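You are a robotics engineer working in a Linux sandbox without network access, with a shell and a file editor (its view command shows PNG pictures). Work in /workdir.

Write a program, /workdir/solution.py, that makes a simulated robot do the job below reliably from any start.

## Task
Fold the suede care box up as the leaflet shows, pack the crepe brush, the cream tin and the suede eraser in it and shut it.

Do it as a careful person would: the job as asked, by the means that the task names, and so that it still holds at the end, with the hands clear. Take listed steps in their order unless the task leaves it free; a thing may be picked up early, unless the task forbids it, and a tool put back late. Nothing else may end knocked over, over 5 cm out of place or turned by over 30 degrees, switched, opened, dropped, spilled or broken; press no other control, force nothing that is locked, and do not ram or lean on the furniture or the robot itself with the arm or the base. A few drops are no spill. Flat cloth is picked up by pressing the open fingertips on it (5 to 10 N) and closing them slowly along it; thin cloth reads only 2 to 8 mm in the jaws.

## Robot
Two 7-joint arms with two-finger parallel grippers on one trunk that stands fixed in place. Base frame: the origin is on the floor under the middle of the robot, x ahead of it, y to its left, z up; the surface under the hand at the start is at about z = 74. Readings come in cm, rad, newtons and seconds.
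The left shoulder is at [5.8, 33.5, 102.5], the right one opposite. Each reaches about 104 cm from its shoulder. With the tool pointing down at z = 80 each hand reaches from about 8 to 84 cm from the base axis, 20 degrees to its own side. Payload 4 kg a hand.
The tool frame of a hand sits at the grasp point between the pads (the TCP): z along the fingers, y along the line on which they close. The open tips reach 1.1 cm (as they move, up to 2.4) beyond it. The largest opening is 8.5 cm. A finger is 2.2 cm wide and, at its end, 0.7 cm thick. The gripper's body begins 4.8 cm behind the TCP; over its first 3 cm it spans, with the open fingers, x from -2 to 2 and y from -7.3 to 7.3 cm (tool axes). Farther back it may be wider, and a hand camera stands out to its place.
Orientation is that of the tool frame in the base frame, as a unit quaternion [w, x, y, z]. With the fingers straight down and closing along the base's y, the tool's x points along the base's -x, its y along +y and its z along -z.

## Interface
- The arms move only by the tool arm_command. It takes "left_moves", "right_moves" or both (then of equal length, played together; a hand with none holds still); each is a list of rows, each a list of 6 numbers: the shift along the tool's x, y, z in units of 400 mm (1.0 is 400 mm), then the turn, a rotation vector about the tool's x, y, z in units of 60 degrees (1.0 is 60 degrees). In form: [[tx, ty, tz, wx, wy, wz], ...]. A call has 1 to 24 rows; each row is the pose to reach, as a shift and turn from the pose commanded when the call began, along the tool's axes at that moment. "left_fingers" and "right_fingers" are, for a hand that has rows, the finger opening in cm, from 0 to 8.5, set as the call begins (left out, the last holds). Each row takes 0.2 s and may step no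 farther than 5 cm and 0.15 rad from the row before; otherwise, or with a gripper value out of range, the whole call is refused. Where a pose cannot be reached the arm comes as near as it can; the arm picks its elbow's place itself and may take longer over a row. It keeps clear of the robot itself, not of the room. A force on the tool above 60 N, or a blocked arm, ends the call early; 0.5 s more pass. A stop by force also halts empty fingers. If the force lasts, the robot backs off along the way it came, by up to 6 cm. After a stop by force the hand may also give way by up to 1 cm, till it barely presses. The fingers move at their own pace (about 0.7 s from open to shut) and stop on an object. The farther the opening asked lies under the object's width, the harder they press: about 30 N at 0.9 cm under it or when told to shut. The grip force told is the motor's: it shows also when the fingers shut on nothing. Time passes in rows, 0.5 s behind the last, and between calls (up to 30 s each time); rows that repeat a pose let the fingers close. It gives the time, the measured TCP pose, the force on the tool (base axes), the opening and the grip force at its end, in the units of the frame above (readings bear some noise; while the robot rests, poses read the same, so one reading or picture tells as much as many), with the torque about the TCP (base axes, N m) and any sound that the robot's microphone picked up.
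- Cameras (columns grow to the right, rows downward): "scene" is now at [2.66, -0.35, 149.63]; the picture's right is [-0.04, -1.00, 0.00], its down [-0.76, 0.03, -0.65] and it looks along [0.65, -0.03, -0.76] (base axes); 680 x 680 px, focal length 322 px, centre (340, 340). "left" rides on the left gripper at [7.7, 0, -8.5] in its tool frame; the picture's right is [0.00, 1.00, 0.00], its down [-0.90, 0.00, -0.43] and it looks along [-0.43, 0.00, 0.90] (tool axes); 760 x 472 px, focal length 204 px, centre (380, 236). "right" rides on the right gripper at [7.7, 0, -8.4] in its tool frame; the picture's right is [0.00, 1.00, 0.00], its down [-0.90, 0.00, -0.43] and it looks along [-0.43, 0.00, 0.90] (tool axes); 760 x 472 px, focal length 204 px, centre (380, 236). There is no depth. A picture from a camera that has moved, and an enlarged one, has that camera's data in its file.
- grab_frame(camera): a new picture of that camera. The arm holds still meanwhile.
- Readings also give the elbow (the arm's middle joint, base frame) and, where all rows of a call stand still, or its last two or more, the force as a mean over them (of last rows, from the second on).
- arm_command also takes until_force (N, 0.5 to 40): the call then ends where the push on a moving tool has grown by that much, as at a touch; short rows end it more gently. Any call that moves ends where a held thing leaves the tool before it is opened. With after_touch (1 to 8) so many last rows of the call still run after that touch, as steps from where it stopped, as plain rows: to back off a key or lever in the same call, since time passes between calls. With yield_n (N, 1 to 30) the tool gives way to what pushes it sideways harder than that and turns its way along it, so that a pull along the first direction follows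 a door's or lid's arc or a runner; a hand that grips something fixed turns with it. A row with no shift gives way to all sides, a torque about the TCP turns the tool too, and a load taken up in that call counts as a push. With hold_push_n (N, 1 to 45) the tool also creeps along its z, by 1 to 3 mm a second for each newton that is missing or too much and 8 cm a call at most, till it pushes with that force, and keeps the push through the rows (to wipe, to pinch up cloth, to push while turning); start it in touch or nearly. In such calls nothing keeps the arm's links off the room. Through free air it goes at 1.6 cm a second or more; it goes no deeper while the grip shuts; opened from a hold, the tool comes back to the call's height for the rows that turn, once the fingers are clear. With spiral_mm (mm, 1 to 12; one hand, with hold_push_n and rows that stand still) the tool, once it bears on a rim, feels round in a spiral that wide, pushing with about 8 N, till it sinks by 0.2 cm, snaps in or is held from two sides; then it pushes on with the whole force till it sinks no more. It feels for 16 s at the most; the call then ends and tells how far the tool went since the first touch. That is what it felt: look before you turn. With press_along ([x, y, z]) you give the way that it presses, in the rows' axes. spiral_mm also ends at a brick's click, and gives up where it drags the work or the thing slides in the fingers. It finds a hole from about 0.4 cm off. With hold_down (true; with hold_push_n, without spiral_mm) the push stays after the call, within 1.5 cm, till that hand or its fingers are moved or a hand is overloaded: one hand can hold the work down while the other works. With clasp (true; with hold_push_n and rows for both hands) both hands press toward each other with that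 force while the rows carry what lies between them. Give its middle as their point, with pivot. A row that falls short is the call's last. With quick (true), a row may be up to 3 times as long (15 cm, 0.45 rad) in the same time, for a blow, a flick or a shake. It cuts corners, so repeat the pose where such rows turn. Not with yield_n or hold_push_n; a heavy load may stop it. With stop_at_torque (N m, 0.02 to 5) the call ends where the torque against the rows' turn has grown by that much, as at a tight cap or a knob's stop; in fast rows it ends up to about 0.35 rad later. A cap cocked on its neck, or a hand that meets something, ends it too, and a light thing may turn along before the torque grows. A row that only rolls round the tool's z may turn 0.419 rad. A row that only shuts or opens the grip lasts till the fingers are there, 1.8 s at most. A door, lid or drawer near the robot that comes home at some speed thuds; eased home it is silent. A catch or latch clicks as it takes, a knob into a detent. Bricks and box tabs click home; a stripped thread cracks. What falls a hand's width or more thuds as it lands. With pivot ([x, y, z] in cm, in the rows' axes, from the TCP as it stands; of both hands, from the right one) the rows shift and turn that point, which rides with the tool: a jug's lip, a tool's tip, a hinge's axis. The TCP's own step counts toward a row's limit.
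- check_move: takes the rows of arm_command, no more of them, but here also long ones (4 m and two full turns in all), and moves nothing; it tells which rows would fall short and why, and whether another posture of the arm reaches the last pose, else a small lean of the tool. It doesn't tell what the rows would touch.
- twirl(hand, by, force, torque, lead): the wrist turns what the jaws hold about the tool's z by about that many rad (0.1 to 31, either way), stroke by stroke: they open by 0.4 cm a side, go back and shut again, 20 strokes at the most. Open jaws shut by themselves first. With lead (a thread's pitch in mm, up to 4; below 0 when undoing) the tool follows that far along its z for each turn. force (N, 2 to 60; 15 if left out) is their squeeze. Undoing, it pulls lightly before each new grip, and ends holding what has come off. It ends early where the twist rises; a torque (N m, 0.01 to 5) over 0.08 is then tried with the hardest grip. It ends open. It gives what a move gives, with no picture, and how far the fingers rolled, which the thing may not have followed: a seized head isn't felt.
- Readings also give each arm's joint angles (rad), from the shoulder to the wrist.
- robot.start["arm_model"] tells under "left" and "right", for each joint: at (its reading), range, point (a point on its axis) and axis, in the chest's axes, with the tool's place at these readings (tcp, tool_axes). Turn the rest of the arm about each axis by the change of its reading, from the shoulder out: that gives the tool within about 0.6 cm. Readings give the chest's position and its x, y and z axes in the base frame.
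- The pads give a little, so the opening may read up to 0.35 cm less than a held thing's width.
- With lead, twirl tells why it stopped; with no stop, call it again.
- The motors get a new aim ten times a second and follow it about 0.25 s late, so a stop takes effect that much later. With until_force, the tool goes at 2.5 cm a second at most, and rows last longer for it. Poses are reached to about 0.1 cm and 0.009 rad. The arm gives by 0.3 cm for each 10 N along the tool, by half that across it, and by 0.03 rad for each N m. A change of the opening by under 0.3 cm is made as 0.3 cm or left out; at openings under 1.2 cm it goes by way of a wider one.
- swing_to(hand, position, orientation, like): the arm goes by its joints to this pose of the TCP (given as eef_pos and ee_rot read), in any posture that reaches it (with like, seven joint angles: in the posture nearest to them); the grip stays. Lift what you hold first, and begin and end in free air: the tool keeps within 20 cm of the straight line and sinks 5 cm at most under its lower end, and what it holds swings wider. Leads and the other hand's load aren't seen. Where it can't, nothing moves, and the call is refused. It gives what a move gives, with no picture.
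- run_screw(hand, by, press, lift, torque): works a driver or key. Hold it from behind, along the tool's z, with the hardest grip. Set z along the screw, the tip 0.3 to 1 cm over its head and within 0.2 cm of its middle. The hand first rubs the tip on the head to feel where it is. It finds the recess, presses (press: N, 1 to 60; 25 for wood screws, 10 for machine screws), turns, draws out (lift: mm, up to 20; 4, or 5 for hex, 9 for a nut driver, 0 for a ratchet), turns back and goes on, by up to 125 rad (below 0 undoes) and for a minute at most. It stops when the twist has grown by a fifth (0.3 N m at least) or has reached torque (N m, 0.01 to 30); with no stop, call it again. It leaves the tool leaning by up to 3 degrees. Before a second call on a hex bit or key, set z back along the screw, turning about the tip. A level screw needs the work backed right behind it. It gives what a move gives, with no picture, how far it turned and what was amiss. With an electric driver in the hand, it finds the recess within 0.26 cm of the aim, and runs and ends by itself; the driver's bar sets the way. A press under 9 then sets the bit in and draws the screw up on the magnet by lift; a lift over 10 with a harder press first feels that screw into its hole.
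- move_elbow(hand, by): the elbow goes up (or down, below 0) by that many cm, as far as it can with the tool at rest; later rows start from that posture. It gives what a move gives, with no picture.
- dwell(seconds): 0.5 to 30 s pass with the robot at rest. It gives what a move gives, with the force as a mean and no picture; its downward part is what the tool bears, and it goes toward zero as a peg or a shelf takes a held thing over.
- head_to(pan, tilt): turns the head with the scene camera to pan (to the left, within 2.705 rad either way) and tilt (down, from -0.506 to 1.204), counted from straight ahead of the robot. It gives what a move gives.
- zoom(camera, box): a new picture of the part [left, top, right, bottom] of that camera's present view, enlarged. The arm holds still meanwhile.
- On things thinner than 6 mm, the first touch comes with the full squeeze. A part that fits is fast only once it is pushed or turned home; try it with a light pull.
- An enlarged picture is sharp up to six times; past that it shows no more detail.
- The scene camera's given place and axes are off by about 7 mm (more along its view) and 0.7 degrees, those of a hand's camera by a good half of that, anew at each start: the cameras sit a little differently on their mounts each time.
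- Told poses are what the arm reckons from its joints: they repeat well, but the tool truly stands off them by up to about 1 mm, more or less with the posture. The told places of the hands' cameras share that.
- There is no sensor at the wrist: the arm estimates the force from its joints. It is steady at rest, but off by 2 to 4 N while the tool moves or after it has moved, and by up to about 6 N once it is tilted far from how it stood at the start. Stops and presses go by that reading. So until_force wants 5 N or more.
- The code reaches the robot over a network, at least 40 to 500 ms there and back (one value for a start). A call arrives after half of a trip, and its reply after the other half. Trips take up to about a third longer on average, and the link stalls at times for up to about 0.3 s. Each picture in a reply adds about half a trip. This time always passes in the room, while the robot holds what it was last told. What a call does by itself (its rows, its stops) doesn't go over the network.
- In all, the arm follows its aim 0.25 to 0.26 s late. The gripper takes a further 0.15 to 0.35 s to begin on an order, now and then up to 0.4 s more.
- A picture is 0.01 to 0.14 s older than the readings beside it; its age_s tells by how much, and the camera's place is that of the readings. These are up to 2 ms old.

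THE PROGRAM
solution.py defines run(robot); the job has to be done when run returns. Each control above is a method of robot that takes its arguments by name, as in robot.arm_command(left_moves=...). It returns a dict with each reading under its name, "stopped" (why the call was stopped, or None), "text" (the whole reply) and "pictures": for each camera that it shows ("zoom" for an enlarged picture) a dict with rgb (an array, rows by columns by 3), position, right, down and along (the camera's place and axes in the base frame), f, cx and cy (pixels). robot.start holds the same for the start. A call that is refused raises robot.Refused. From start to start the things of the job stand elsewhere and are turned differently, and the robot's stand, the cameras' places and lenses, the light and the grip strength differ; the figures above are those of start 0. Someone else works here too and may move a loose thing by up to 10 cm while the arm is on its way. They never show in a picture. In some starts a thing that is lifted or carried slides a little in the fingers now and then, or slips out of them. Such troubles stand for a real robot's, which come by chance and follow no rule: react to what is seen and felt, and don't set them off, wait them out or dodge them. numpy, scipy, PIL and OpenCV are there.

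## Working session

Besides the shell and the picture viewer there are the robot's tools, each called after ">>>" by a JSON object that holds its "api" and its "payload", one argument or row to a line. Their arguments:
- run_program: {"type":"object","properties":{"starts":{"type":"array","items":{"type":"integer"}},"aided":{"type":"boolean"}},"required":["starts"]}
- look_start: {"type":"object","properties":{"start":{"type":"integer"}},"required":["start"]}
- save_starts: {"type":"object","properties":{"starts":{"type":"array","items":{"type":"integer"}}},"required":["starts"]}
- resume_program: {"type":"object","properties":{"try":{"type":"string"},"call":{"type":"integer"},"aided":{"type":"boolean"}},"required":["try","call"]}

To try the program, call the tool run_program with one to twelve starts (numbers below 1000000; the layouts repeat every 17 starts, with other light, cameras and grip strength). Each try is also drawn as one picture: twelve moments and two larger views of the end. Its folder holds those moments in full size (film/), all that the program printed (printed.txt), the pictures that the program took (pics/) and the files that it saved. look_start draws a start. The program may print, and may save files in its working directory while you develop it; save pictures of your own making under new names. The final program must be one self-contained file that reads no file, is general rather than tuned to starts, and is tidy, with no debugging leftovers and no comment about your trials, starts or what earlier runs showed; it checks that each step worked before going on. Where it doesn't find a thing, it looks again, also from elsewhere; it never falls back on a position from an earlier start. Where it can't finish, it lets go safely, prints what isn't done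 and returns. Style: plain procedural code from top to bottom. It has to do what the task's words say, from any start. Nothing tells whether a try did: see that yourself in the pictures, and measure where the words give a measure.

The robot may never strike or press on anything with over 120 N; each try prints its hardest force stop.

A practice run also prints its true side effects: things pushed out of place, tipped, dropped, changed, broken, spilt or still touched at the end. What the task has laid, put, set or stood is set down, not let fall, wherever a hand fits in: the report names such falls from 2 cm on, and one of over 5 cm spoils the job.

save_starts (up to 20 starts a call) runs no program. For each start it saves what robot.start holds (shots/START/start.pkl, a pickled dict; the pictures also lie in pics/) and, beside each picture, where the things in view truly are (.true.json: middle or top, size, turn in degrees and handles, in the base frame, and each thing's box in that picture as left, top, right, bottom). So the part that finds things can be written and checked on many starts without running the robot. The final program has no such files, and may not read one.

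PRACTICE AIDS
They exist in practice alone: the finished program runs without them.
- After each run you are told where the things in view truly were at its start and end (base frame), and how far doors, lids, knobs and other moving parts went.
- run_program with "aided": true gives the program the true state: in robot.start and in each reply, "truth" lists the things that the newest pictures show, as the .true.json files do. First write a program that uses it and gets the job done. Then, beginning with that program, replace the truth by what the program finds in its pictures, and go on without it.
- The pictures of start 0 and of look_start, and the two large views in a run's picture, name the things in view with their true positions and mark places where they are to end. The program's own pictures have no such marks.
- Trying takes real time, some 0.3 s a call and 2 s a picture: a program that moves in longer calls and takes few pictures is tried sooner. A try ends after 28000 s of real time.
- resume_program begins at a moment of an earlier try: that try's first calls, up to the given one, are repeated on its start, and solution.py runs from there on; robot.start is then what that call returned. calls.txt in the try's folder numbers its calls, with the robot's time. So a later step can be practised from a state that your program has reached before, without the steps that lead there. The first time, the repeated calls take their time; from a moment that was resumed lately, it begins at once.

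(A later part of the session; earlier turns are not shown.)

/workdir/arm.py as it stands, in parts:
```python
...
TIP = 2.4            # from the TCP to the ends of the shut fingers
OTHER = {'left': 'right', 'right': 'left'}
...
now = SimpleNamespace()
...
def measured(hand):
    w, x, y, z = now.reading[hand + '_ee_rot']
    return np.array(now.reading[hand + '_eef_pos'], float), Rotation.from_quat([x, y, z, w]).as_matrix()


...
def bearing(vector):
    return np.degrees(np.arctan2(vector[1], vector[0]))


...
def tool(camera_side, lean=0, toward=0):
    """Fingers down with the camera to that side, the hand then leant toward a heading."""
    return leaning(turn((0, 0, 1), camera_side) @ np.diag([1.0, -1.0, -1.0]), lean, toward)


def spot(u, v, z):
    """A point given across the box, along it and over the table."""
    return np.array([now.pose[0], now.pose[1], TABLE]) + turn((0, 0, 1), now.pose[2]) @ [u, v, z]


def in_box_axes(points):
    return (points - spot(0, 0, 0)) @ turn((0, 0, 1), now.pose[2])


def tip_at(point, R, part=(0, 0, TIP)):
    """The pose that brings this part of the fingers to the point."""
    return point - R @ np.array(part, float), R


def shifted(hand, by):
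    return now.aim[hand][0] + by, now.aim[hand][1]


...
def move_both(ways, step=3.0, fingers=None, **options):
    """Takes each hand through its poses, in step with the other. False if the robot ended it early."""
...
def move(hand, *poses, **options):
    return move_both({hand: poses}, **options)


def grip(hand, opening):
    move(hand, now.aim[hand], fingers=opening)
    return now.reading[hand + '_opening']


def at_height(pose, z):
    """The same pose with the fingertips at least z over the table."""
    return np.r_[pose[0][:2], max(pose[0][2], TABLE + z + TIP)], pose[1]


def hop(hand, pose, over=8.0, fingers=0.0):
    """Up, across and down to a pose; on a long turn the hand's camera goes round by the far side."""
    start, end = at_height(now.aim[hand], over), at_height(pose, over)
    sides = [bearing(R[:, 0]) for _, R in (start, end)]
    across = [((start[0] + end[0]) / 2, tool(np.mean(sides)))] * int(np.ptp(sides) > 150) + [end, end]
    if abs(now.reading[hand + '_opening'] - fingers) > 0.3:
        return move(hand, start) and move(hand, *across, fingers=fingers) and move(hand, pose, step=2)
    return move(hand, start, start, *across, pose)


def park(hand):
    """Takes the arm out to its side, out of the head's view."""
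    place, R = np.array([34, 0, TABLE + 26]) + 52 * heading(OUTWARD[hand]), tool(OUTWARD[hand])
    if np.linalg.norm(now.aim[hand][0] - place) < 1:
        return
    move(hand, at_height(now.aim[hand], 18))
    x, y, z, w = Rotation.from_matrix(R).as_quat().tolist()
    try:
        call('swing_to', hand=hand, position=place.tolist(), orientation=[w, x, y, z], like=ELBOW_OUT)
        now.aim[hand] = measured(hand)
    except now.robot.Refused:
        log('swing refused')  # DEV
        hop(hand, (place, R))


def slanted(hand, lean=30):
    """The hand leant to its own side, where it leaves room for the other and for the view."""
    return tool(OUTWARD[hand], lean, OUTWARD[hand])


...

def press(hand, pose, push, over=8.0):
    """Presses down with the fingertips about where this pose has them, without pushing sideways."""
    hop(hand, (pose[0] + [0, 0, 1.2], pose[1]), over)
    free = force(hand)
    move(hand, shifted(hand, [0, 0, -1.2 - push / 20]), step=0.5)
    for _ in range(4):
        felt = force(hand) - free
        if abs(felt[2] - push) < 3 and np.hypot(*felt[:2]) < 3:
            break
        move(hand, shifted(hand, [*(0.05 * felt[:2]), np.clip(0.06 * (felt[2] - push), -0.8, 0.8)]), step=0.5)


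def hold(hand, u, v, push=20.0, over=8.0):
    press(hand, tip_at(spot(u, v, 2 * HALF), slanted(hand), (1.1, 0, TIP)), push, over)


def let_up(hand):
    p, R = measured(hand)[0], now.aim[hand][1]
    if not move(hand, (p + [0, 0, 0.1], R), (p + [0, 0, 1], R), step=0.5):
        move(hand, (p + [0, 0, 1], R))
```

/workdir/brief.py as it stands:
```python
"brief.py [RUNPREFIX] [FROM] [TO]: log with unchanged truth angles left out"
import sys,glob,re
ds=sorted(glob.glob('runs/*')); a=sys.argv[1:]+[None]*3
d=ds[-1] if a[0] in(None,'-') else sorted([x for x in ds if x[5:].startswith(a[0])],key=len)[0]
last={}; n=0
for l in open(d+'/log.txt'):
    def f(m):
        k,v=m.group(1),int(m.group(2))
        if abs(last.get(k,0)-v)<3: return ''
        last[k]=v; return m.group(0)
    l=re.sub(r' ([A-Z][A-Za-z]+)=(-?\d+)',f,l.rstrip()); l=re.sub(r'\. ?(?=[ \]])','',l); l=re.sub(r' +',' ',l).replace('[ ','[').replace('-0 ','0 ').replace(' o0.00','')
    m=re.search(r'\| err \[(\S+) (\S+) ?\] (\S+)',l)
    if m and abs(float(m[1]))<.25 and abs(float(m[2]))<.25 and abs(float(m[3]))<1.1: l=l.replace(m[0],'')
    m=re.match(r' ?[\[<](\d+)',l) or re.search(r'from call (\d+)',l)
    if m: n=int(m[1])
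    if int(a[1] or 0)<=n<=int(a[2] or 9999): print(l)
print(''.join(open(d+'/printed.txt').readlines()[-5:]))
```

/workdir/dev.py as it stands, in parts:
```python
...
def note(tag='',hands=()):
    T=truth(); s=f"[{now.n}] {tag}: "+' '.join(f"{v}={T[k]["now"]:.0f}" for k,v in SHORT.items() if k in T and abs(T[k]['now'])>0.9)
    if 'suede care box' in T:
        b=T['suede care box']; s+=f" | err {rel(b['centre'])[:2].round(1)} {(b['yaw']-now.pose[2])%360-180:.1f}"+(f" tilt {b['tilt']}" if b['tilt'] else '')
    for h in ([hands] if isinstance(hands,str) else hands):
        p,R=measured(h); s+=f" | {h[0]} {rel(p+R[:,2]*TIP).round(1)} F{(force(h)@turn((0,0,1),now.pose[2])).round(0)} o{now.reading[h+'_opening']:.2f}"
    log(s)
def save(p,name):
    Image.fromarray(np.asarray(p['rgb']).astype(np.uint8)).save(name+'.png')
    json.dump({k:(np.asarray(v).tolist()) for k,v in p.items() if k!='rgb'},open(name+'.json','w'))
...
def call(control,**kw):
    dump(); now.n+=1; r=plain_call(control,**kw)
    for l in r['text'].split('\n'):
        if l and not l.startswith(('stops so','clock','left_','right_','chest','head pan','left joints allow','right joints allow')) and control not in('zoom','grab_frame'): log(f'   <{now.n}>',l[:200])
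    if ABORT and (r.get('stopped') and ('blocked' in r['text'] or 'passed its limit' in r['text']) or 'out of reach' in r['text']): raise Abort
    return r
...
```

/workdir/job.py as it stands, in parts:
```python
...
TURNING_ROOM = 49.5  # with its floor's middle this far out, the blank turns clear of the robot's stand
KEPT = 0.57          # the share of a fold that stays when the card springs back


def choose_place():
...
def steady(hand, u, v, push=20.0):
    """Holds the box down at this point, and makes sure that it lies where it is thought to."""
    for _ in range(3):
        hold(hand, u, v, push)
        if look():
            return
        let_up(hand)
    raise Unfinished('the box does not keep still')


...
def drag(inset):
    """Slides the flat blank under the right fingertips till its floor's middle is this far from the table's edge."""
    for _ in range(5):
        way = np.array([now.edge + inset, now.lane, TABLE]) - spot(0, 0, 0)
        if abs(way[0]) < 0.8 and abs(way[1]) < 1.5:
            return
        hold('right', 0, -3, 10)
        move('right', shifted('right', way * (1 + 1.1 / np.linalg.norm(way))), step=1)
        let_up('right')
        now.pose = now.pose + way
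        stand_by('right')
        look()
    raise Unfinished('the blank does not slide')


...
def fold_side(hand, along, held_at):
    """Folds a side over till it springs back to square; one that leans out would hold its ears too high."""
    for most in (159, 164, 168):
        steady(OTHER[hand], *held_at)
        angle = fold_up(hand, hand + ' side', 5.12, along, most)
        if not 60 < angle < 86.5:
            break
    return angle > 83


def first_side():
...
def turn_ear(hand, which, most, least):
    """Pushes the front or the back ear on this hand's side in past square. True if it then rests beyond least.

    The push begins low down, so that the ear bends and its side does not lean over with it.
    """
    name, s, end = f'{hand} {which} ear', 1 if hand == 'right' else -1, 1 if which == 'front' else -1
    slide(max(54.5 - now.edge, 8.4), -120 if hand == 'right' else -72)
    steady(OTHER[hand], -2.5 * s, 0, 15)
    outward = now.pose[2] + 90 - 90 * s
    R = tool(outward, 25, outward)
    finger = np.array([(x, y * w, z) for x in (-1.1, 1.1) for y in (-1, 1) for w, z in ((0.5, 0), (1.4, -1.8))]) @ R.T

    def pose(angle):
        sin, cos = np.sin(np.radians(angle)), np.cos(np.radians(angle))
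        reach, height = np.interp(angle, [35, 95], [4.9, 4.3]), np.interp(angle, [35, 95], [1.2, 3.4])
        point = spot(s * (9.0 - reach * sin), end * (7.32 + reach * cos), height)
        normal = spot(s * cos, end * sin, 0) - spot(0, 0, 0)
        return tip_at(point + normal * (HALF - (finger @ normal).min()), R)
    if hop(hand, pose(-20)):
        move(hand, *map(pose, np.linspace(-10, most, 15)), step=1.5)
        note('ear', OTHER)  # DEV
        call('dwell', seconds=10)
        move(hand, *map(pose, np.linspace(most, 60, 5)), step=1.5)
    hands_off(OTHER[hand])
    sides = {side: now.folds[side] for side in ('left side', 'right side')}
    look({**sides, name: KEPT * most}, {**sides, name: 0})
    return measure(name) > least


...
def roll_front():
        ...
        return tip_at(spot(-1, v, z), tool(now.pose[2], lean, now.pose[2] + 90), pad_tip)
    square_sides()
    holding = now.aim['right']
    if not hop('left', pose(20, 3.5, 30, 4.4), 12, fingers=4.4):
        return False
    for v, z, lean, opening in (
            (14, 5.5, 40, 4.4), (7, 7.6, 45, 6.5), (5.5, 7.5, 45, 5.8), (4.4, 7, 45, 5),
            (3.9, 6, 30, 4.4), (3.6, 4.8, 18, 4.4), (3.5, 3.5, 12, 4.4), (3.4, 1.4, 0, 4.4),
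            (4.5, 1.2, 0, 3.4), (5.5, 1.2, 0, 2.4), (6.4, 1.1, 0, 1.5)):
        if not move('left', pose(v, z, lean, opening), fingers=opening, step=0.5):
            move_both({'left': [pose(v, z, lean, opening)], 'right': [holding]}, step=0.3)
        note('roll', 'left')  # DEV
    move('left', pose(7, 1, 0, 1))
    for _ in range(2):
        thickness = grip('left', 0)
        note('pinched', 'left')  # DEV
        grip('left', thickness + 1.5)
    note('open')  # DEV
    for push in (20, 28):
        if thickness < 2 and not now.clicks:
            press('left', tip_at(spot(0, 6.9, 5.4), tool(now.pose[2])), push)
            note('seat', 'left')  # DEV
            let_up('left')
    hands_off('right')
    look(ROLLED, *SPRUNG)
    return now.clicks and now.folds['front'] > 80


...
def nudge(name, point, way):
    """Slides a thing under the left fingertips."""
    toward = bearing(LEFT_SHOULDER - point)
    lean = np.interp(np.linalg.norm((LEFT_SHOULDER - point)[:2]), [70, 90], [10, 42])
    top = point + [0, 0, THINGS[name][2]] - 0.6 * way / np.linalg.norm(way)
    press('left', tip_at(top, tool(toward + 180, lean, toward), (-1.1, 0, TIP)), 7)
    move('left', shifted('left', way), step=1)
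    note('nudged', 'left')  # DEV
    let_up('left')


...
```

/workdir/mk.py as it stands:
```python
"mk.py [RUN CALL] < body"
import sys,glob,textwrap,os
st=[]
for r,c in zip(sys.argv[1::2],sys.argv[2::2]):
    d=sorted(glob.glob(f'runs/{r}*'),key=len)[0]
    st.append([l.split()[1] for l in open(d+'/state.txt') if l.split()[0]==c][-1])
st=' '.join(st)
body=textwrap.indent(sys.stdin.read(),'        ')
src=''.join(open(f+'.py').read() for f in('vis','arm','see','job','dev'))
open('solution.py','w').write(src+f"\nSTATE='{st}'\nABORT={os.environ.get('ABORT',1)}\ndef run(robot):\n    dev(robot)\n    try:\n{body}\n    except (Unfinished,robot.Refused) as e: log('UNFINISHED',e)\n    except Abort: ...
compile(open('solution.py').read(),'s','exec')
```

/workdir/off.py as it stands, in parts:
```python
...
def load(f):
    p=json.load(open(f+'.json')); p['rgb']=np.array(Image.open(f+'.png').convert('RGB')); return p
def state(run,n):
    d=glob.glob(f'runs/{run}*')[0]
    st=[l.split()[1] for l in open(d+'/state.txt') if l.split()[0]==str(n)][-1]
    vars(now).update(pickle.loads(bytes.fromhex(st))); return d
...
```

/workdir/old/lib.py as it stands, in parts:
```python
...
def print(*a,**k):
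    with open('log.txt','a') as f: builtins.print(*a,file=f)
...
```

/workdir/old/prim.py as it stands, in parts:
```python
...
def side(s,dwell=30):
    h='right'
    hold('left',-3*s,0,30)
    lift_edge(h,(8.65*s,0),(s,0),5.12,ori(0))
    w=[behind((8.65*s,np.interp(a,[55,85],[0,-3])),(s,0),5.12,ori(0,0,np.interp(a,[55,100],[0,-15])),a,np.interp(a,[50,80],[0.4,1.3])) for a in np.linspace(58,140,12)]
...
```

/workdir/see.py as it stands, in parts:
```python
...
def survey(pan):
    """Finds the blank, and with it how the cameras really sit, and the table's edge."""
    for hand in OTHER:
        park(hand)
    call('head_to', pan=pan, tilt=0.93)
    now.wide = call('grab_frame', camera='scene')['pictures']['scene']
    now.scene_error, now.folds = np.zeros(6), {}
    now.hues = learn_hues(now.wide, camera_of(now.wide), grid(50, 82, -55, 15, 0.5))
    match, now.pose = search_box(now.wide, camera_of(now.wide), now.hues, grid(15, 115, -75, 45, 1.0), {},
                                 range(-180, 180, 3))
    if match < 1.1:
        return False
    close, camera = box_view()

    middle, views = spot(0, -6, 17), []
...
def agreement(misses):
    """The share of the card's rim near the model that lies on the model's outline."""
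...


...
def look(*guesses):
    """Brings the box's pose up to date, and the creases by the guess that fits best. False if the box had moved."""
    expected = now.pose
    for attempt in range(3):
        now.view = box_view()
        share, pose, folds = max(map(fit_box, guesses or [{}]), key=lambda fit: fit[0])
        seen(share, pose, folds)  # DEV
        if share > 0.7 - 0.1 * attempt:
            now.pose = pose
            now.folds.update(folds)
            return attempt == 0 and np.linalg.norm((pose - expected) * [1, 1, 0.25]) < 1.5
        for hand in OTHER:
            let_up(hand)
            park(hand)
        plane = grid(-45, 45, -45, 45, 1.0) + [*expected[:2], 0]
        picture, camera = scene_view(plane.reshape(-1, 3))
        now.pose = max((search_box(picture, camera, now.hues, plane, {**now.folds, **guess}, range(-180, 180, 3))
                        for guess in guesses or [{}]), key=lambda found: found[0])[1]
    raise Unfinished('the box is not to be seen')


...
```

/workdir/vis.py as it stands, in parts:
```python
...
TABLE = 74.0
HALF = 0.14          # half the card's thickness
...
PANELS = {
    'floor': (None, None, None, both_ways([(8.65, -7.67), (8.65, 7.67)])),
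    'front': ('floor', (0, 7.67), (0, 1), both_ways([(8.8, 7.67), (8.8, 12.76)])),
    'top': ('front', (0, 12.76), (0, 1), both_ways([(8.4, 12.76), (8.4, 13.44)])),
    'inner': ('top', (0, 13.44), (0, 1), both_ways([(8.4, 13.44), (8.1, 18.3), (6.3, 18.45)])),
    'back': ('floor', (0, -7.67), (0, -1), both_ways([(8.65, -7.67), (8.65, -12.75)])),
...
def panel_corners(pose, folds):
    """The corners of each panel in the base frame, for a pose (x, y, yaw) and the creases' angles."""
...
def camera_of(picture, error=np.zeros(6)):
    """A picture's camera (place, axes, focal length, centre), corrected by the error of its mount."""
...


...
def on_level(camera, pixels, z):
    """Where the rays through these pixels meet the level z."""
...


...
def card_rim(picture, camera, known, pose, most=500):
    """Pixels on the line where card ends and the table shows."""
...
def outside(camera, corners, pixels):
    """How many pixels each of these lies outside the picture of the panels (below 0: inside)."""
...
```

View /workdir/v/a.png

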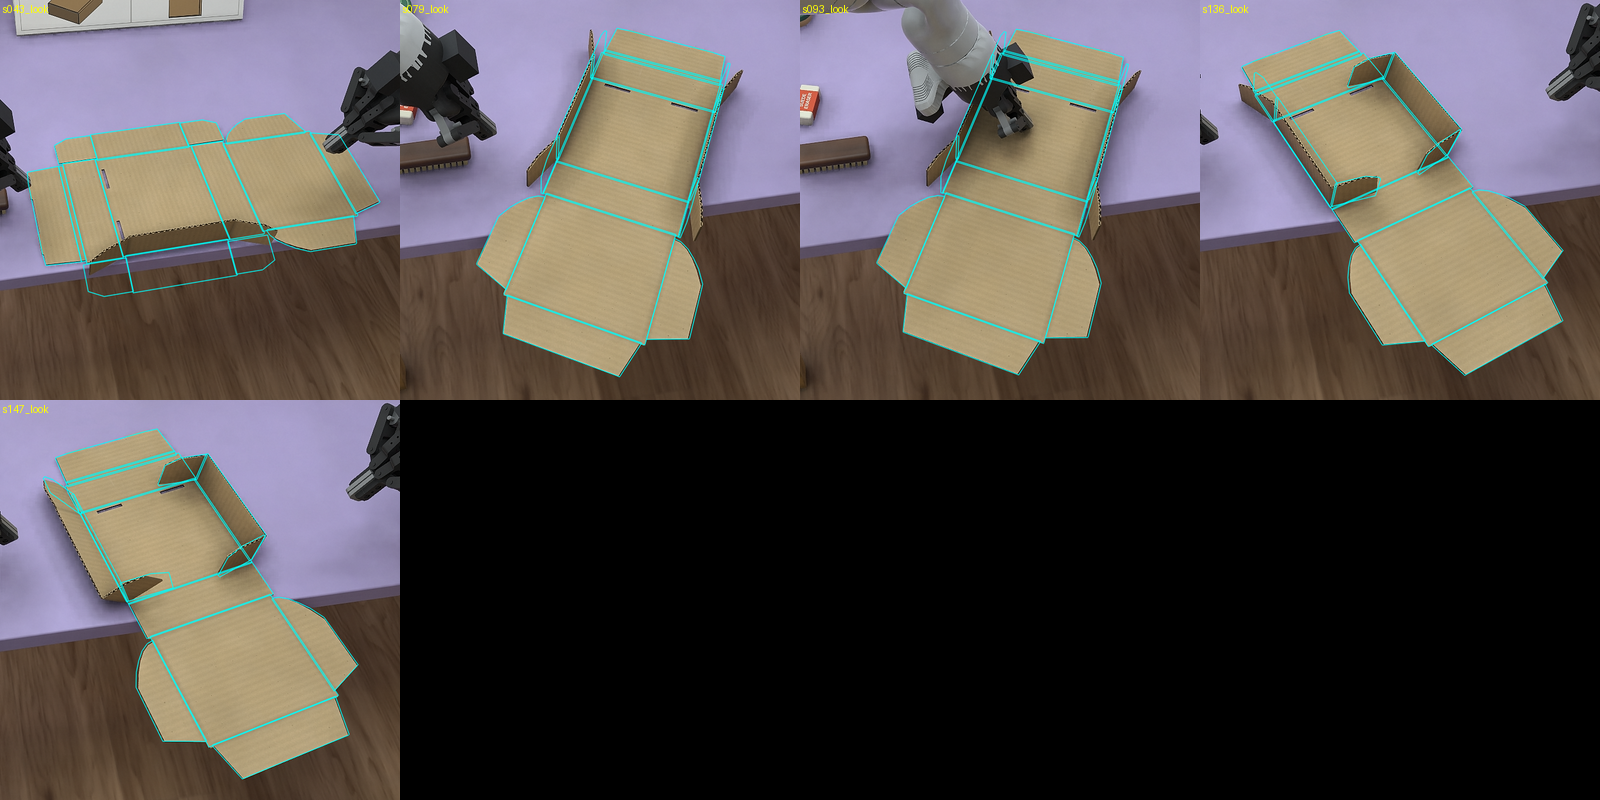

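```bash
cd /workdir && python3 - <<'E'
import pickle,numpy as np
for l in open('runs/054_start11/state.txt'):
    n,h=l.split()
    if 209<=int(n)<=217 or 252<=int(n)<=259:
        r=pickle.loads(bytes.fromhex(h))['reading']; T={t['name'][15:]:t for t in r['truth']}
        print(n,r['clock'],r['left_opening'],r['left_finger_force'],r['left_contact_force'],r['right_contact_force'],[T[k]['now'] if k in T else None for k in('front wall','wall top','inner wall','left side','right side')])
E
ABORT=0 python3 mk.py 054_start11 206 <<'E'
def pose(v, z, lean, opening):
    pad_tip = 0, opening / 2, TIP - 1.3 * (opening / 8.5) ** 2.5
    return tip_at(spot(-1, v, z), tool(now.pose[2], lean, now.pose[2] + 90), pad_tip)
holding=now.aim['right']
for v, z, lean, opening in ((4.5, 0.8, 0, 3.4), (5.5, 1.0, 0, 2.5), (6.4, 1.3, 0, 1.8), (7.1,1.6,0,1.4)):
    if not move('left', pose(v, z, lean, opening), fingers=opening, step=0.5):
        move_both({'left': [pose(v, z, lean, opening)], 'right': [holding]}, step=0.3)
    note('roll', OTHER)
for _ in range(3):
    t=grip('left',0); note('pinched',OTHER); call('dwell',seconds=2); note('dw',OTHER); grip('left',t+1.5); note('open',OTHER)
E
```

```text
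209 572.0 2.52 3.2 [-2.7, -2.9, 0.7] [-5.1, 0.1, 28.3] [89.9, 97.3, 60.4, 90.4, 90.1]
210 573.3 2.24 20.2 [-0.6, -5.0, 1.6] [-4.9, 0.4, 28.0] [88.8, 90.6, 71.3, 90.3, 90.1]
211 574.7 2.0 12.5 [1.9, -6.8, 1.1] [-4.6, 0.7, 27.9] [88.7, 83.6, 81.9, 90.3, 90.1]
212 575.5 1.79 19.9 [0.3, -5.3, 1.4] [-4.5, 0.7, 28.1] [88.8, 79.2, 88.8, 90.3, 90.1]
213 577.1 3.35 0.7 [1.5, 0.1, 1.5] [-4.7, 0.7, 28.0] [87.9, 78.7, 77.2, 90.2, 90.1]
214 578.4 1.64 21.3 [-1.7, 2.2, -0.2] [-4.5, 0.6, 27.7] [89.0, 75.4, 94.9, 90.2, 90.1]
215 579.6 3.12 0.0 [-0.5, 0.2, -0.2] [-4.5, 0.8, 27.8] [89.1, 73.0, 99.0, 90.2, 90.1]
216 580.7 3.12 0.1 [-1.1, 0.3, -0.6] [-4.5, 0.8, 27.8] [89.1, 73.1, 98.9, 90.2, 90.1]
217 581.7 0.0 15.9 [-1.3, -0.7, -0.2] [-4.3, 0.5, 27.8] [52.2, 56.8, 54.0, 87.9, 88.7]
252 652.2 1.79 7.5 [0.4, -2.2, -0.2] [-1.7, 1.7, 22.0] [88.9, 77.8, 90.9, 88.5, 88.5]
253 653.0 1.72 6.4 [3.8, -6.4, 0.2] [-1.8, 1.7, 22.2] [88.9, 76.5, 92.9, 88.5, 88.5]
254 654.1 1.12 15.3 [-0.3, -1.5, 1.4] [-1.6, 1.9, 21.8] [89.7, 69.7, 107.6, 88.5, 88.5]
255 655.8 2.64 0.1 [-0.9, 0.1, -0.9] [-1.5, 1.9, 22.0] [89.6, 78.2, 100.9, 88.6, 88.6]
256 657.0 0.96 21.3 [0.5, -1.4, -0.1] [-1.8, 1.8, 21.9] [89.7, 79.1, 101.3, 88.7, 88.7]
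257 658.1 2.44 0.1 [-1.1, 0.1, 0.1] [-1.8, 1.9, 22.2] [89.5, 79.4, 99.7, 88.7, 88.7]
258 659.3 2.44 0.3 [0.4, -0.4, -0.9] [-1.7, 2.1, 21.8] [89.5, 79.5, 99.6, 88.7, 88.7]
259 660.7 0.0 16.0 [0.1, -0.2, -0.6] [-1.7, 2.0, 21.9] [89.5, 79.6, 99.5, 88.7, 88.7]
```

>>> {"api": "resume_program", "payload": {
  "try": "054_start11",
  "call": 206,
  "aided": true
}}

```text
start 11: the program ran to its end; ended at 591 s after 14 calls; force stops 0; side effects: care box is still touched; picture: runs/055_start11/film.png
truly, at the start (base frame, cm): suede care box middle [64.7, -22.1, 74.1], turned -157.0 degrees; crepe brush middle [86.1, 10.1, 75.3], turned 164.0 degrees; suede care box inside top [64.8, -22.2, 74.3], turned -157.0 degrees; cream tin middle [67.8, 19.2, 75.1], turned 83.0 degrees; suede eraser middle [62.5, 7.9, 74.9], turned -145.0 degrees; suede care box right front ear middle [50.4, -16.9, 74.1], turned to -0.0 degrees (shut 90.0, open 0.0); suede care box right side middle [54.4, -26.4, 74.1], turned to -0.0 degrees (shut 90.0, open 0.0); suede care box front wall middle [60.8, -12.7, 74.1], turned to -0.0 degrees (shut 90.0, open 0.0); suede care box wall top middle [59.7, -10.0, 74.1], turned to -0.0 degrees (shut 90.0, open 0.0); suede care box inner wall middle [58.6, -7.4, 74.1], turned to -0.0 degrees (shut 90.0, open 0.0); suede care box right back ear middle [58.3, -35.8, 74.1], turned to 0.0 degrees (shut 90.0, open 0.0); suede care box back wall middle [68.7, -31.5, 74.1], turned to -0.0 degrees (shut 90.0, open 0.0); suede care box left front ear middle [71.1, -8.3, 74.1], turned to -0.0 degrees (shut 90.0, open 0.0); suede care box left side middle [75.1, -17.8, 74.1], turned to -0.0 degrees (shut 90.0, open 0.0); suede care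 box right lid wing middle [63.2, -44.7, 74.1], turned to 0.0 degrees (shut 90.0, open 0.0); suede care box left back ear middle [79.0, -27.2, 74.1], turned to 0.0 degrees (shut 90.0, open 0.0)
truly, at the end (base frame, cm): suede care box middle [56.6, -16.2, 74.1], turned -149.0 degrees; crepe brush middle [86.1, 10.1, 75.3], turned 164.0 degrees; suede care box inside top [56.6, -16.4, 74.3], turned -149.0 degrees; cream tin middle [67.8, 19.2, 75.1], turned 83.0 degrees; suede eraser middle [62.5, 7.9, 74.9], turned -145.0 degrees; suede care box inner wall middle [53.0, -10.2, 76.9], turned to 100.0 degrees (shut 90.0, open 0.0); suede care box front wall middle [52.7, -9.6, 76.7], turned to 89.6 degrees (shut 90.0, open 0.0); suede care box wall top middle [52.8, -9.9, 79.3], turned to 79.1 degrees (shut 90.0, open 0.0); suede care box right front ear middle [47.9, -12.8, 76.7], turned to 89.6 degrees (shut 90.0, open 0.0); suede care box left back ear middle [65.6, -20.1, 76.7], turned to 77.7 degrees (shut 90.0, open 0.0); suede care box left side middle [64.0, -11.8, 76.7], turned to 90.3 degrees (shut 90.0, open 0.0); suede care box back wall middle [61.8, -25.0, 74.2], turned to 0.0 degrees (shut 90.0, open 0.0); suede care box right back ear middle [55.6, -26.1, 76.7], turned to 75.8 degrees (shut 90.0, open 0.0); suede care box right side middle [49.1, -20.6, 76.7], turned to 90.0 degrees (shut 90.0, open 0.0); suede care box lid middle [66.7, -33.4, 74.2], turned to -0.0 degrees (shut 90.0, open 0.0); suede care box left lid wing middle [75.6, -28.5, 74.2], turned to 0.4 degrees (shut 90.0, open 0.0)
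truly, parts that move: suede care box right front ear turns from 90 (shut) to 0 (open) degrees: -0 at the start, -31.9 to 145 on the way, 89.6 at the end; suede care box right side turns from 90 (shut) to 0 (open) degrees: -0 at the start, -0 to 147.6 on the way, 90 at the end; suede care box front wall turns from 90 (shut) to 0 (open) degrees: -0 at the start, -0 to 90.6 on the way, 89.6 at the end; suede care box wall top turns from 90 (shut) to 0 (open) degrees: -0 at the start, -0 to 98.2 on the way, 79.1 at the end; suede care box inner wall turns from 90 (shut) to 0 (open) degrees: -0 at the start, -0 to 109.3 on the way, 100 at the end; suede care box right back ear turns from 90 (shut) to 0 (open) degrees: 0 at the start, -31.9 to 129.8 on the way, 75.8 at the end; suede care box back wall turns from 90 (shut) to 0 (open) degrees: -0 at the start, -0.8 to 0.2 on the way, 0 at the end; suede care box left front ear turns from 90 (shut) to 0 (open) degrees: -0 at the start, -27.9 to 143.3 on the way, 89.6 at the end
```

```bash
cd /workdir && cut -c1-220 runs/055*/log.txt | sed 's/BEL=.. BER=..//'
```

```text
   <207> stopped in row 2 (left hand): the held thing left the tool; the commanded pose is now the measured one
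[208] roll: SL=90 SR=90 FEL=90 FER=90  FW=90 WT=98 IW=52 | err [ 0.3 -0. ] -0.8 | l [-1.1  6.1  0.8] F[-2. -0.  2.] o3.35 | r [ 3.5 -2.7  0.7] F[-5.  3. 27.] o0.00
[209] roll: SL=90 SR=90 FEL=90 FER=90  FW=90 WT=97 IW=61 | err [ 0.3 -0. ] -0.8 | l [-1.   6.5  0.9] F[-1. -4.  0.] o2.64 | r [ 3.5 -2.7  0.7] F[-5.  3. 28.] o0.00
[210] roll: SL=90 SR=90 FEL=90 FER=90  FW=89 WT=88 IW=74 | err [0.4 0.1] -0.8 | l [-0.9  6.9  1.1] F[ 2. -7.  0.] o2.24 | r [ 3.6 -2.6  0.8] F[-4.  4. 28.] o0.00
[211] roll: SL=90 SR=90 FEL=90 FER=90  FW=89 WT=73 IW=99 | err [0.4 0.3] -1.8 | l [-0.8  7.4  1.3] F[ 1. -8. -5.] o1.52 | r [ 3.6 -2.5  0.8] F[-4.  5. 28.] o0.00
[212] pinched: SL=90 SR=90 FEL=90 FER=90  FW=90 WT=71 IW=109 | err [0.4 0.3] -1.8 | l [-0.9  7.6  1.6] F[ 1. -5. -0.] o0.96 | r [ 3.6 -2.5  0.8] F[-4.  4. 28.] o0.00
[213] dw: SL=90 SR=90 FEL=90 FER=90  FW=90 WT=71 IW=109 | err [0.4 0.3] -1.8 | l [-0.9  7.6  1.6] F[ 2. -5. -0.] o0.96 | r [ 3.6 -2.5  0.8] F[-4.  5. 28.] o0.00
[214] open: SL=90 SR=90 FEL=90 FER=90  FW=90 WT=76 IW=102 | err [0.4 0.3] -1.8 | l [-0.9  7.6  1.6] F[ 0. -0.  0.] o2.44 | r [ 3.6 -2.5  0.8] F[-4.  5. 28.] o0.00
[215] pinched: SL=90 SR=90 FEL=90 FER=90  FW=90 WT=78 IW=102 | err [0.4 0.3] -1.8 | l [-0.9  7.6  1.5] F[-0. -0.  0.] o0.96 | r [ 3.6 -2.5  0.8] F[-4.  5. 28.] o0.00
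[216] dw: SL=90 SR=90 FEL=90 FER=90  FW=90 WT=78 IW=102 | err [0.5 0.2] -0.8 | l [-0.9  7.6  1.5] F[ 0. -1.  0.] o0.96 | r [ 3.6 -2.5  0.8] F[-3.  5. 28.] o0.00
[217] open: SL=90 SR=90 FEL=90 FER=90  FW=90 WT=78 IW=101 | err [0.5 0.2] -0.8 | l [-0.9  7.6  1.6] F[-1. -0.  1.] o2.44 | r [ 3.6 -2.5  0.8] F[-3.  5. 28.] o0.00
[218] pinched: SL=90 SR=90 FEL=90 FER=90  FW=90 WT=79 IW=102 | err [0.5 0.2] -0.8 | l [-0.9  7.6  1.5] F[-0. -2.  1.] o0.96 | r [ 3.6 -2.5  0.8] F[-3.  5. 28.] o0.00
[219] dw: SL=90 SR=90 FEL=90 FER=90  FW=90 WT=79 IW=102 | err [0.5 0.2] -0.8 | l [-0.9  7.6  1.5] F[-1. -3.  1.] o0.96 | r [ 3.6 -2.5  0.8] F[-3.  5. 27.] o0.00
[220] open: SL=90 SR=90 FEL=90 FER=90  FW=90 WT=79 IW=100 | err [0.5 0.2] -0.8 | l [-0.9  7.6  1.6] F[-1. -0.  1.] o2.44 | r [ 3.6 -2.5  0.8] F[-3.  4. 27.] o0.00
```

```bash
cd /workdir && python3 - <<'E'
s=open('job.py').read()
s=s.replace("""        if not 60 < angle < 86.5:
            break
    return angle > 83
""","""        if not 60 < angle < 86.5:
            break
    now.folds.update({f'{hand} {which} ear': SPLAYED * (angle > 83) for which in ('front', 'back')})
    return angle > 83
""")
s=s.replace("KEPT = 0.57          # the share of a fold that stays when the card springs back\n","KEPT = 0.57          # the share of a fold that stays when the card springs back\nSPLAYED = -18        # how the ears stand once their side has been folded\n")
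s=s.replace("if hop(hand, pose(-20)):\n        move(hand, *map(pose, np.linspace(-10, most, 15)), step=1.5)","if hop(hand, pose(-55)):\n        move(hand, *map(pose, np.linspace(-45, most, 18)), step=1.5)")
s=s.replace("{**sides, name: 0})","{**sides, name: SPLAYED})")
s=s.replace("(4.5, 1.2, 0, 3.4), (5.5, 1.2, 0, 2.4), (6.4, 1.1, 0, 1.5)):","(4.5, 0.8, 0, 3.4), (5.5, 1, 0, 2.5), (6.4, 1.3, 0, 1.8), (6.9, 1.6, 0, 1.4)):")
a=s.index("    move('left', pose(7, 1, 0, 1))"); b=s.index("            note('seat'")
s=s[:a]+'''    flat = 0
    for _ in range(6):
        thickness = grip('left', 0)
        note('pinched', 'left')  # DEV
        wall = in_box_axes(measured('left')[0])[1]
        grip('left', thickness + 1.2)
        flat += thickness < 1.2
        if flat == 2:
            break
    note('open')  # DEV
    for push in (20, 30, 42):
        if flat and not now.clicks:
            press('left', tip_at(spot(0, wall - 0.4, 5.4), tool(now.pose[2])), push)
'''+s[b:]
open('job.py','w').write(s)
E
for r in 054_start1 054_start5 054_start11; do python3 brief.py $r | sed -n '/## 15/,/## 19/p' | grep -v look | cut -c1-140; done
```

```text
## 15 pack the crepe brush (from call 356)
[360] crepe brush 1.75 [72.5 2.1 36] rel[4.7 29.5] err [-0.5 0.1] -2 z75.3 tilt0
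[364] crepe brush 1.82 [72.7 2 39] rel[5 29.5] err [-0.3 -0] 1 z75.3 tilt0
[367] held:  | l [4.9 29.6 0.7] F[0 1 -0] o3.39
[370] down:  | l [0.9 -4.3 1] F[-1 0 5] o3.39
[375] crepe brush 1.52 [55.4 -27.3 156] rel[1.2 -4.3] err [0.2 -0.1] 1 z75.6 tilt0
## 16 pack the cream tin (from call 375)
[377] cream tin 1.92 [86.7 11.5 81] rel[13.8 43.9] err [-0.5 0.3] -64 z75.1 tilt0
[381] cream tin 1.99 [87.2 11.5 114] rel[14.3 44.1] err [0 0.3] -31 z75.1 tilt0
[384] held:  | l [14.2 44 0.5] F[1 0 0] o5.15
[388] down:  | l [3.6 2.4 0.8] F[-1 2 2] o5.15
[393] cream tin 1.82 [61.1 -22.3 54] rel[4.4 2.6] err [0.5 -0.3] 71 z75.4 tilt0
## 17 pack the suede eraser (from call 393)
[395] suede eraser 1.67 [52.8 -1.3 51] rel[-11.8 18.3] err [-0.5 -0.2] 1 z74.9 tilt0
[400] suede eraser 1.71 [53.4 -1.3 51] rel[-11.3 18.5] err [0.1 -0.2] 1 z74.9 tilt0
[403] held:  | l [-11.9 17.8 0.6] F[0 -1 3] o2.61
[406] down:  | l [-3.2 1.2 1] F[0 0 4] o2.61
[411] suede eraser 1.37 [53.1 -20.3 156] rel[-3.7 1.1] err [0.4 -0.3] 0 z75.2 tilt0
## 18 get all three things to lie inside (from call 411)
[413] crepe brush 1.53 [55.9 -27.7 156] rel[1.9 -4.5] err [0.7 -0.5] 1 z75.6 tilt0
[415] cream tin 1.81 [61.1 -22.3 54] rel[4.4 2.6] err [0.5 -0.3] 71 z75.4 tilt0
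[417] suede eraser 1.37 [53.3 -20.4 156] rel[-3.5 1.1] err [0.6 -0.4] 0 z75.2 tilt0
## 19 shut the lid (from call 417)
## 15 pack the crepe brush (from call 339)
[343] crepe brush 1.73 [69.8 25.1 174] rel[-5.6 45.1] err [-0.5 -0.1] 5 z75.3 tilt0
[347] crepe brush 1.91 [70.8 25 171] rel[-4.6 45.4] err [0.5 -0.2] 2 z75.3 tilt0
[350] held:  | l [-5.4 45.2 0.6] F[0 2 -0] o3.41
[354] down:  | l [0.7 -4.2 0.9] F[-1 1 0] o3.41
[359] crepe brush 1.56 [56.5 -22.9 156] rel[1.6 -4.2] err [0.6 -0.2] 0 z75.6 tilt0
## 16 pack the cream tin (from call 359)
[361] cream tin 1.93 [53.4 20.8 54] rel[-18.9 34.6] err [-0.6 -0.3] -62 z75.1 tilt0
[365] cream tin 2.08 [54.4 20.8 -6] rel[-18 35] err [0.4 -0.3] 58 z75.1 tilt0
[368] held:  | l [-18.3 34.9 0.8] F[-1 1 2] o5.13
[372] down:  | l [3.9 2.5 1] F[-2 2 3] o5.13
[377] cream tin 1.78 [61.8 -17.9 51] rel[4.4 2.6] err [0.5 -0.1] -84 z75.4 tilt0
## 17 pack the suede eraser (from call 377)
[379] suede eraser 1.66 [57.1 3.2 69] rel[-8.4 20] err [-0.3 -0.1] 3 z74.9 tilt0
[384] suede eraser 1.72 [56.9 2.9 66] rel[-8.5 19.6] err [-0.5 -0.4] 0 z74.9 tilt0
[387] held:  | l [-8.3 19.7 0.7] F[-1 -1 -0] o2.55
[390] down:  | l [-3 1.5 1] F[0 1 3] o2.55
[395] suede eraser 1.55 [54.6 -16 156] rel[-3 1.4] err [0.5 -0.2] 0 z75.2 tilt0
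## 18 get all three things to lie inside (from call 395)
[397] crepe brush 1.56 [56.4 -22.8 156] rel[1.4 -4.1] err [0.5 -0.1] 0 z75.6 tilt0
[399] cream tin 1.78 [61.9 -17.9 33] rel[4.5 2.6] err [0.6 -0.1] 78 z75.4 tilt0
[401] suede eraser 1.56 [54.6 -16 156] rel[-3 1.4] err [0.5 -0.2] 0 z75.2 tilt0
## 19 shut the lid (from call 401)
## 15 pack the crepe brush (from call 397)
[401] crepe brush 1.77 [85.6 10.1 168] rel[12.3 31.9] err [-0.5 -0] 4 z75.3 tilt0
[405] crepe brush 1.98 [85.9 10.3 165] rel[12.5 32.2] err [-0.2 0.2] 1 z75.3 tilt0
[408] held:  | l [12.8 31.9 0.8] F[1 -2 -0] o3.41
[412] down:  | l [1 -4.2 1.1] F[-1 -1 2] o3.41
[417] crepe brush 1.53 [60.5 -18.3 159] rel[1.2 -4.4] err [0.1 -0.2] 3 z75.6 tilt0
## 16 pack the cream tin (from call 417)
[419] cream tin 1.93 [67.2 19 153] rel[-8.2 32.3] err [-0.6 -0.2] 70 z75.1 tilt0
[423] cream tin 2.07 [67.6 19.4 0] rel[-8 32.9] err [-0.2 0.2] -83 z75.1 tilt0
[426] held:  | l [-7.7 32.4 0.8] F[0 -2 -1] o5.12
[429] down:  | l [3.6 2.4 1.1] F[-1 -1 2] o5.12
[434] cream tin 1.74 [65.9 -13.4 51] rel[4.1 2.3] err [0.4 -0.2] -49 z75.4 tilt0
## 17 pack the suede eraser (from call 434)
[436] suede eraser 1.69 [62.1 7.7 33] rel[-8.1 20] err [-0.4 -0.2] -2 z74.9 tilt0
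[440] suede eraser 1.66 [62.3 7.9 36] rel[-8 20.2] err [-0.2 -0] 1 z74.9 tilt0
[443] held:  | l [-7.7 20.4 0.8] F[0 -2 -0] o2.64
[446] down:  | l [-3 1.5 1.1] F[0 0 2] o2.60
[451] suede eraser 1.59 [59.1 -11.4 156] rel[-2.9 1.3] err [0.2 -0.2] 0 z75.2 tilt0
## 18 get all three things to lie inside (from call 451)
[453] crepe brush 1.55 [60.5 -18.3 159] rel[1.2 -4.4] err [0.1 -0.2] 3 z75.6 tilt0
[455] cream tin 1.73 [66.4 -13.5 51] rel[4.6 2.5] err [0.9 -0.3] -49 z75.4 tilt0
[457] suede eraser 1.59 [59.1 -11.4 156] rel[-2.9 1.3] err [0.2 -0.2] 0 z75.2 tilt0
## 19 shut the lid (from call 457)
```

```bash
cd /workdir && cat > rim.py <<'E'
"rim.py RUN:CALL ..."
import sys,glob,json,pickle
exec(open('vis.py').read()+open('arm.py').read()+open('see.py').read())
from PIL import Image
out=[]
for a in sys.argv[1:]:
    r,c=a.split(':'); d=sorted(glob.glob(f'runs/{r}*'),key=len)[0]
    st=[l.split()[1] for l in open(d+'/state.txt') if l.split()[0]==c][-1]; vars(now).update(pickle.loads(bytes.fromhex(st)))
    p=json.load(open(f'{d}/raw{int(c):03d}.json')); p['rgb']=np.array(Image.open(f'{d}/raw{int(c):03d}.png')); cam=camera_of(p,now.scene_error)
    rim,pc=card_rim(p,cam,now.hues,now.pose); rim=rim[on_level(cam,rim,TABLE)[:,0]>now.edge+.5]
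    m=outside(cam,panel_corners(now.pose,now.folds),rim)/pc; print(a,agreement(m),len(m),(abs(m)<.3).sum(),(m<6).sum())
    im=p['rgb'].copy()
    for q,k in zip(rim,m): cv2.circle(im,tuple(q.astype(int).tolist()),2,(0,255,0) if abs(k)<.3 else (255,0,0) if k<6 else (0,0,255),-1)
    out.append(cv2.resize(im,(500,500)))
Image.fromarray(np.hstack(out)).save('v/a.png')
E
python3 rim.py 048_start5:87 054_start11:88 054_start1:99
```

```text
048_start5:87 0.742014742014742 407 302 407
054_start11:88 0.654320987654321 405 265 405
054_start1:99 0.7102803738317757 428 304 428
```

View /workdir/v/a.png

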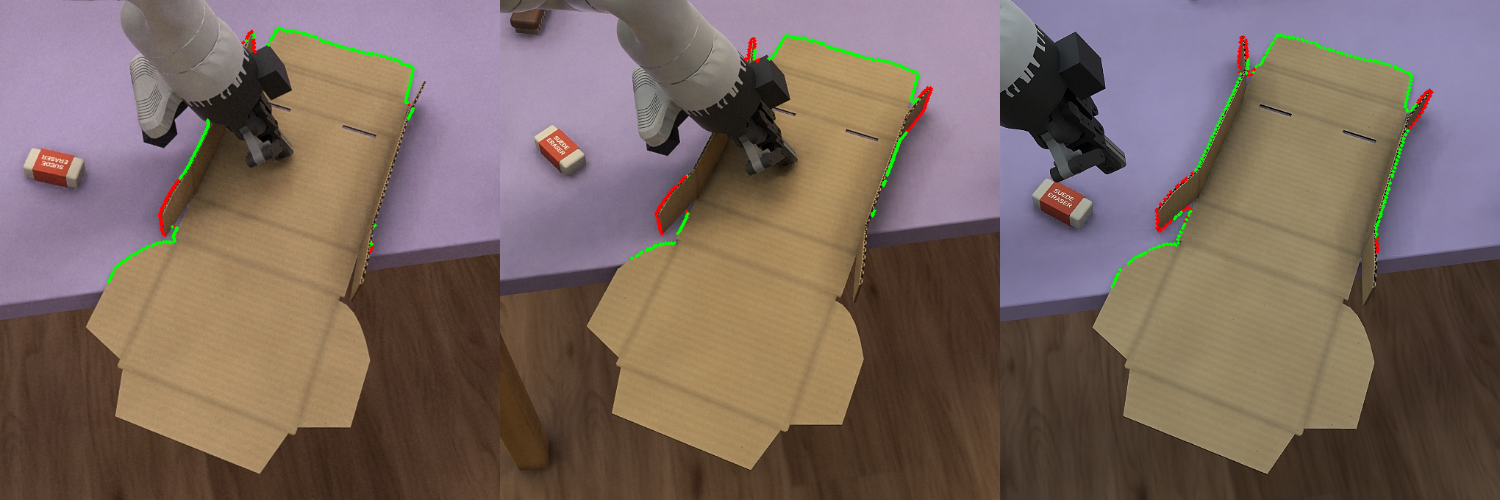

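```bash
cd /workdir && python3 - <<'E'
s=open('job.py').read()
s=s.replace("""    now.folds.update({f'{hand} {which} ear': SPLAYED * (angle > 83) for which in ('front', 'back')})
""","""    look({name: SPLAYED for name, (side, *_) in PANELS.items() if 'ear' in name and now.folds.get(side, 0) > 60})
""")
s=s.replace("""        hold(hand, u, v, push)
        if look():
""","""        arrived = hold(hand, u, v, push)
        if look() and arrived:
""")
s=s.replace("""        hold('right', 0, -3, 10)
        move('right', shifted('right', way * (1 + 1.1 / np.linalg.norm(way))), step=1)
        let_up('right')
        now.pose = now.pose + way
""","""        if hold('right', 0, -3, 10):
            move('right', shifted('right', way * (1 + 1.1 / np.linalg.norm(way))), step=1)
            now.pose = now.pose + way
        let_up('right')
""")
s=s.replace("""    press('left', tip_at(top, tool(toward + 180, lean, toward), (-1.1, 0, TIP)), 7)
    move('left', shifted('left', way), step=1)
""","""    if press('left', tip_at(top, tool(toward + 180, lean, toward), (-1.1, 0, TIP)), 7):
        move('left', shifted('left', way), step=1)
""")
open('job.py','w').write(s)
s=open('arm.py').read()
a=s.index("def hop"); b=s.index("def park")
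s=s[:a]+'''def hop(hand, pose, over=8.0, fingers=0.0):
    """Up, across and down to a pose; on a long turn the hand's camera goes round by the far side.

    An arm whose posture does not let it get there tries once more from its parking place.
    """
    for _ in range(2):
        start, end = at_height(now.aim[hand], over), at_height(pose, over)
        sides = [bearing(R[:, 0]) for _, R in (start, end)]
        across = [((start[0] + end[0]) / 2, tool(np.mean(sides)))] * int(np.ptp(sides) > 150) + [end, end]
        if abs(now.reading[hand + '_opening'] - fingers) > 0.3:
            arrived = move(hand, start) and move(hand, *across, fingers=fingers) and move(hand, pose, step=2)
        else:
            arrived = move(hand, start, start, *across, pose)
        if 'out of reach' not in now.reading['text']:
            break
        park(hand)
    return arrived


'''+s[b:]
s=s.replace("        hop(hand, (place, R))\n","        move(hand, (place, R))\n")
s=s.replace("    hop(hand, (pose[0] + [0, 0, 1.2], pose[1]), over)\n","    if not hop(hand, (pose[0] + [0, 0, 1.2], pose[1])):\n        return False\n")
s=s.replace("-0.8, 0.8)]), step=0.5)\n","-0.8, 0.8)]), step=0.5)\n    return True\n")
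s=s.replace("def press(hand, pose, push, over=8.0):","def press(hand, pose, push):")
s=s.replace("def hold(hand, u, v, push=20.0, over=8.0):\n    press(hand, tip_at(spot(u, v, 2 * HALF), slanted(hand), (1.1, 0, TIP)), push, over)","def hold(hand, u, v, push):\n    return press(hand, tip_at(spot(u, v, 2 * HALF), slanted(hand), (1.1, 0, TIP)), push)")
open('arm.py','w').write(s)
s=open('see.py').read()
s=s.replace("        if share > 0.7 - 0.1 * attempt:\n            now.pose = pose\n","        if share > min(0.7 - 0.1 * attempt, max(now.share - 0.12, 0.5)):\n            now.pose, now.share = pose, share\n")
s=s.replace("now.scene_error, now.folds = np.zeros(6), {}","now.scene_error, now.folds, now.share = np.zeros(6), {}, 1.0")
open('see.py','w').write(s)
E
ABORT=0 python3 mk.py <<< 'steps()'
```

```text
(no output)
```

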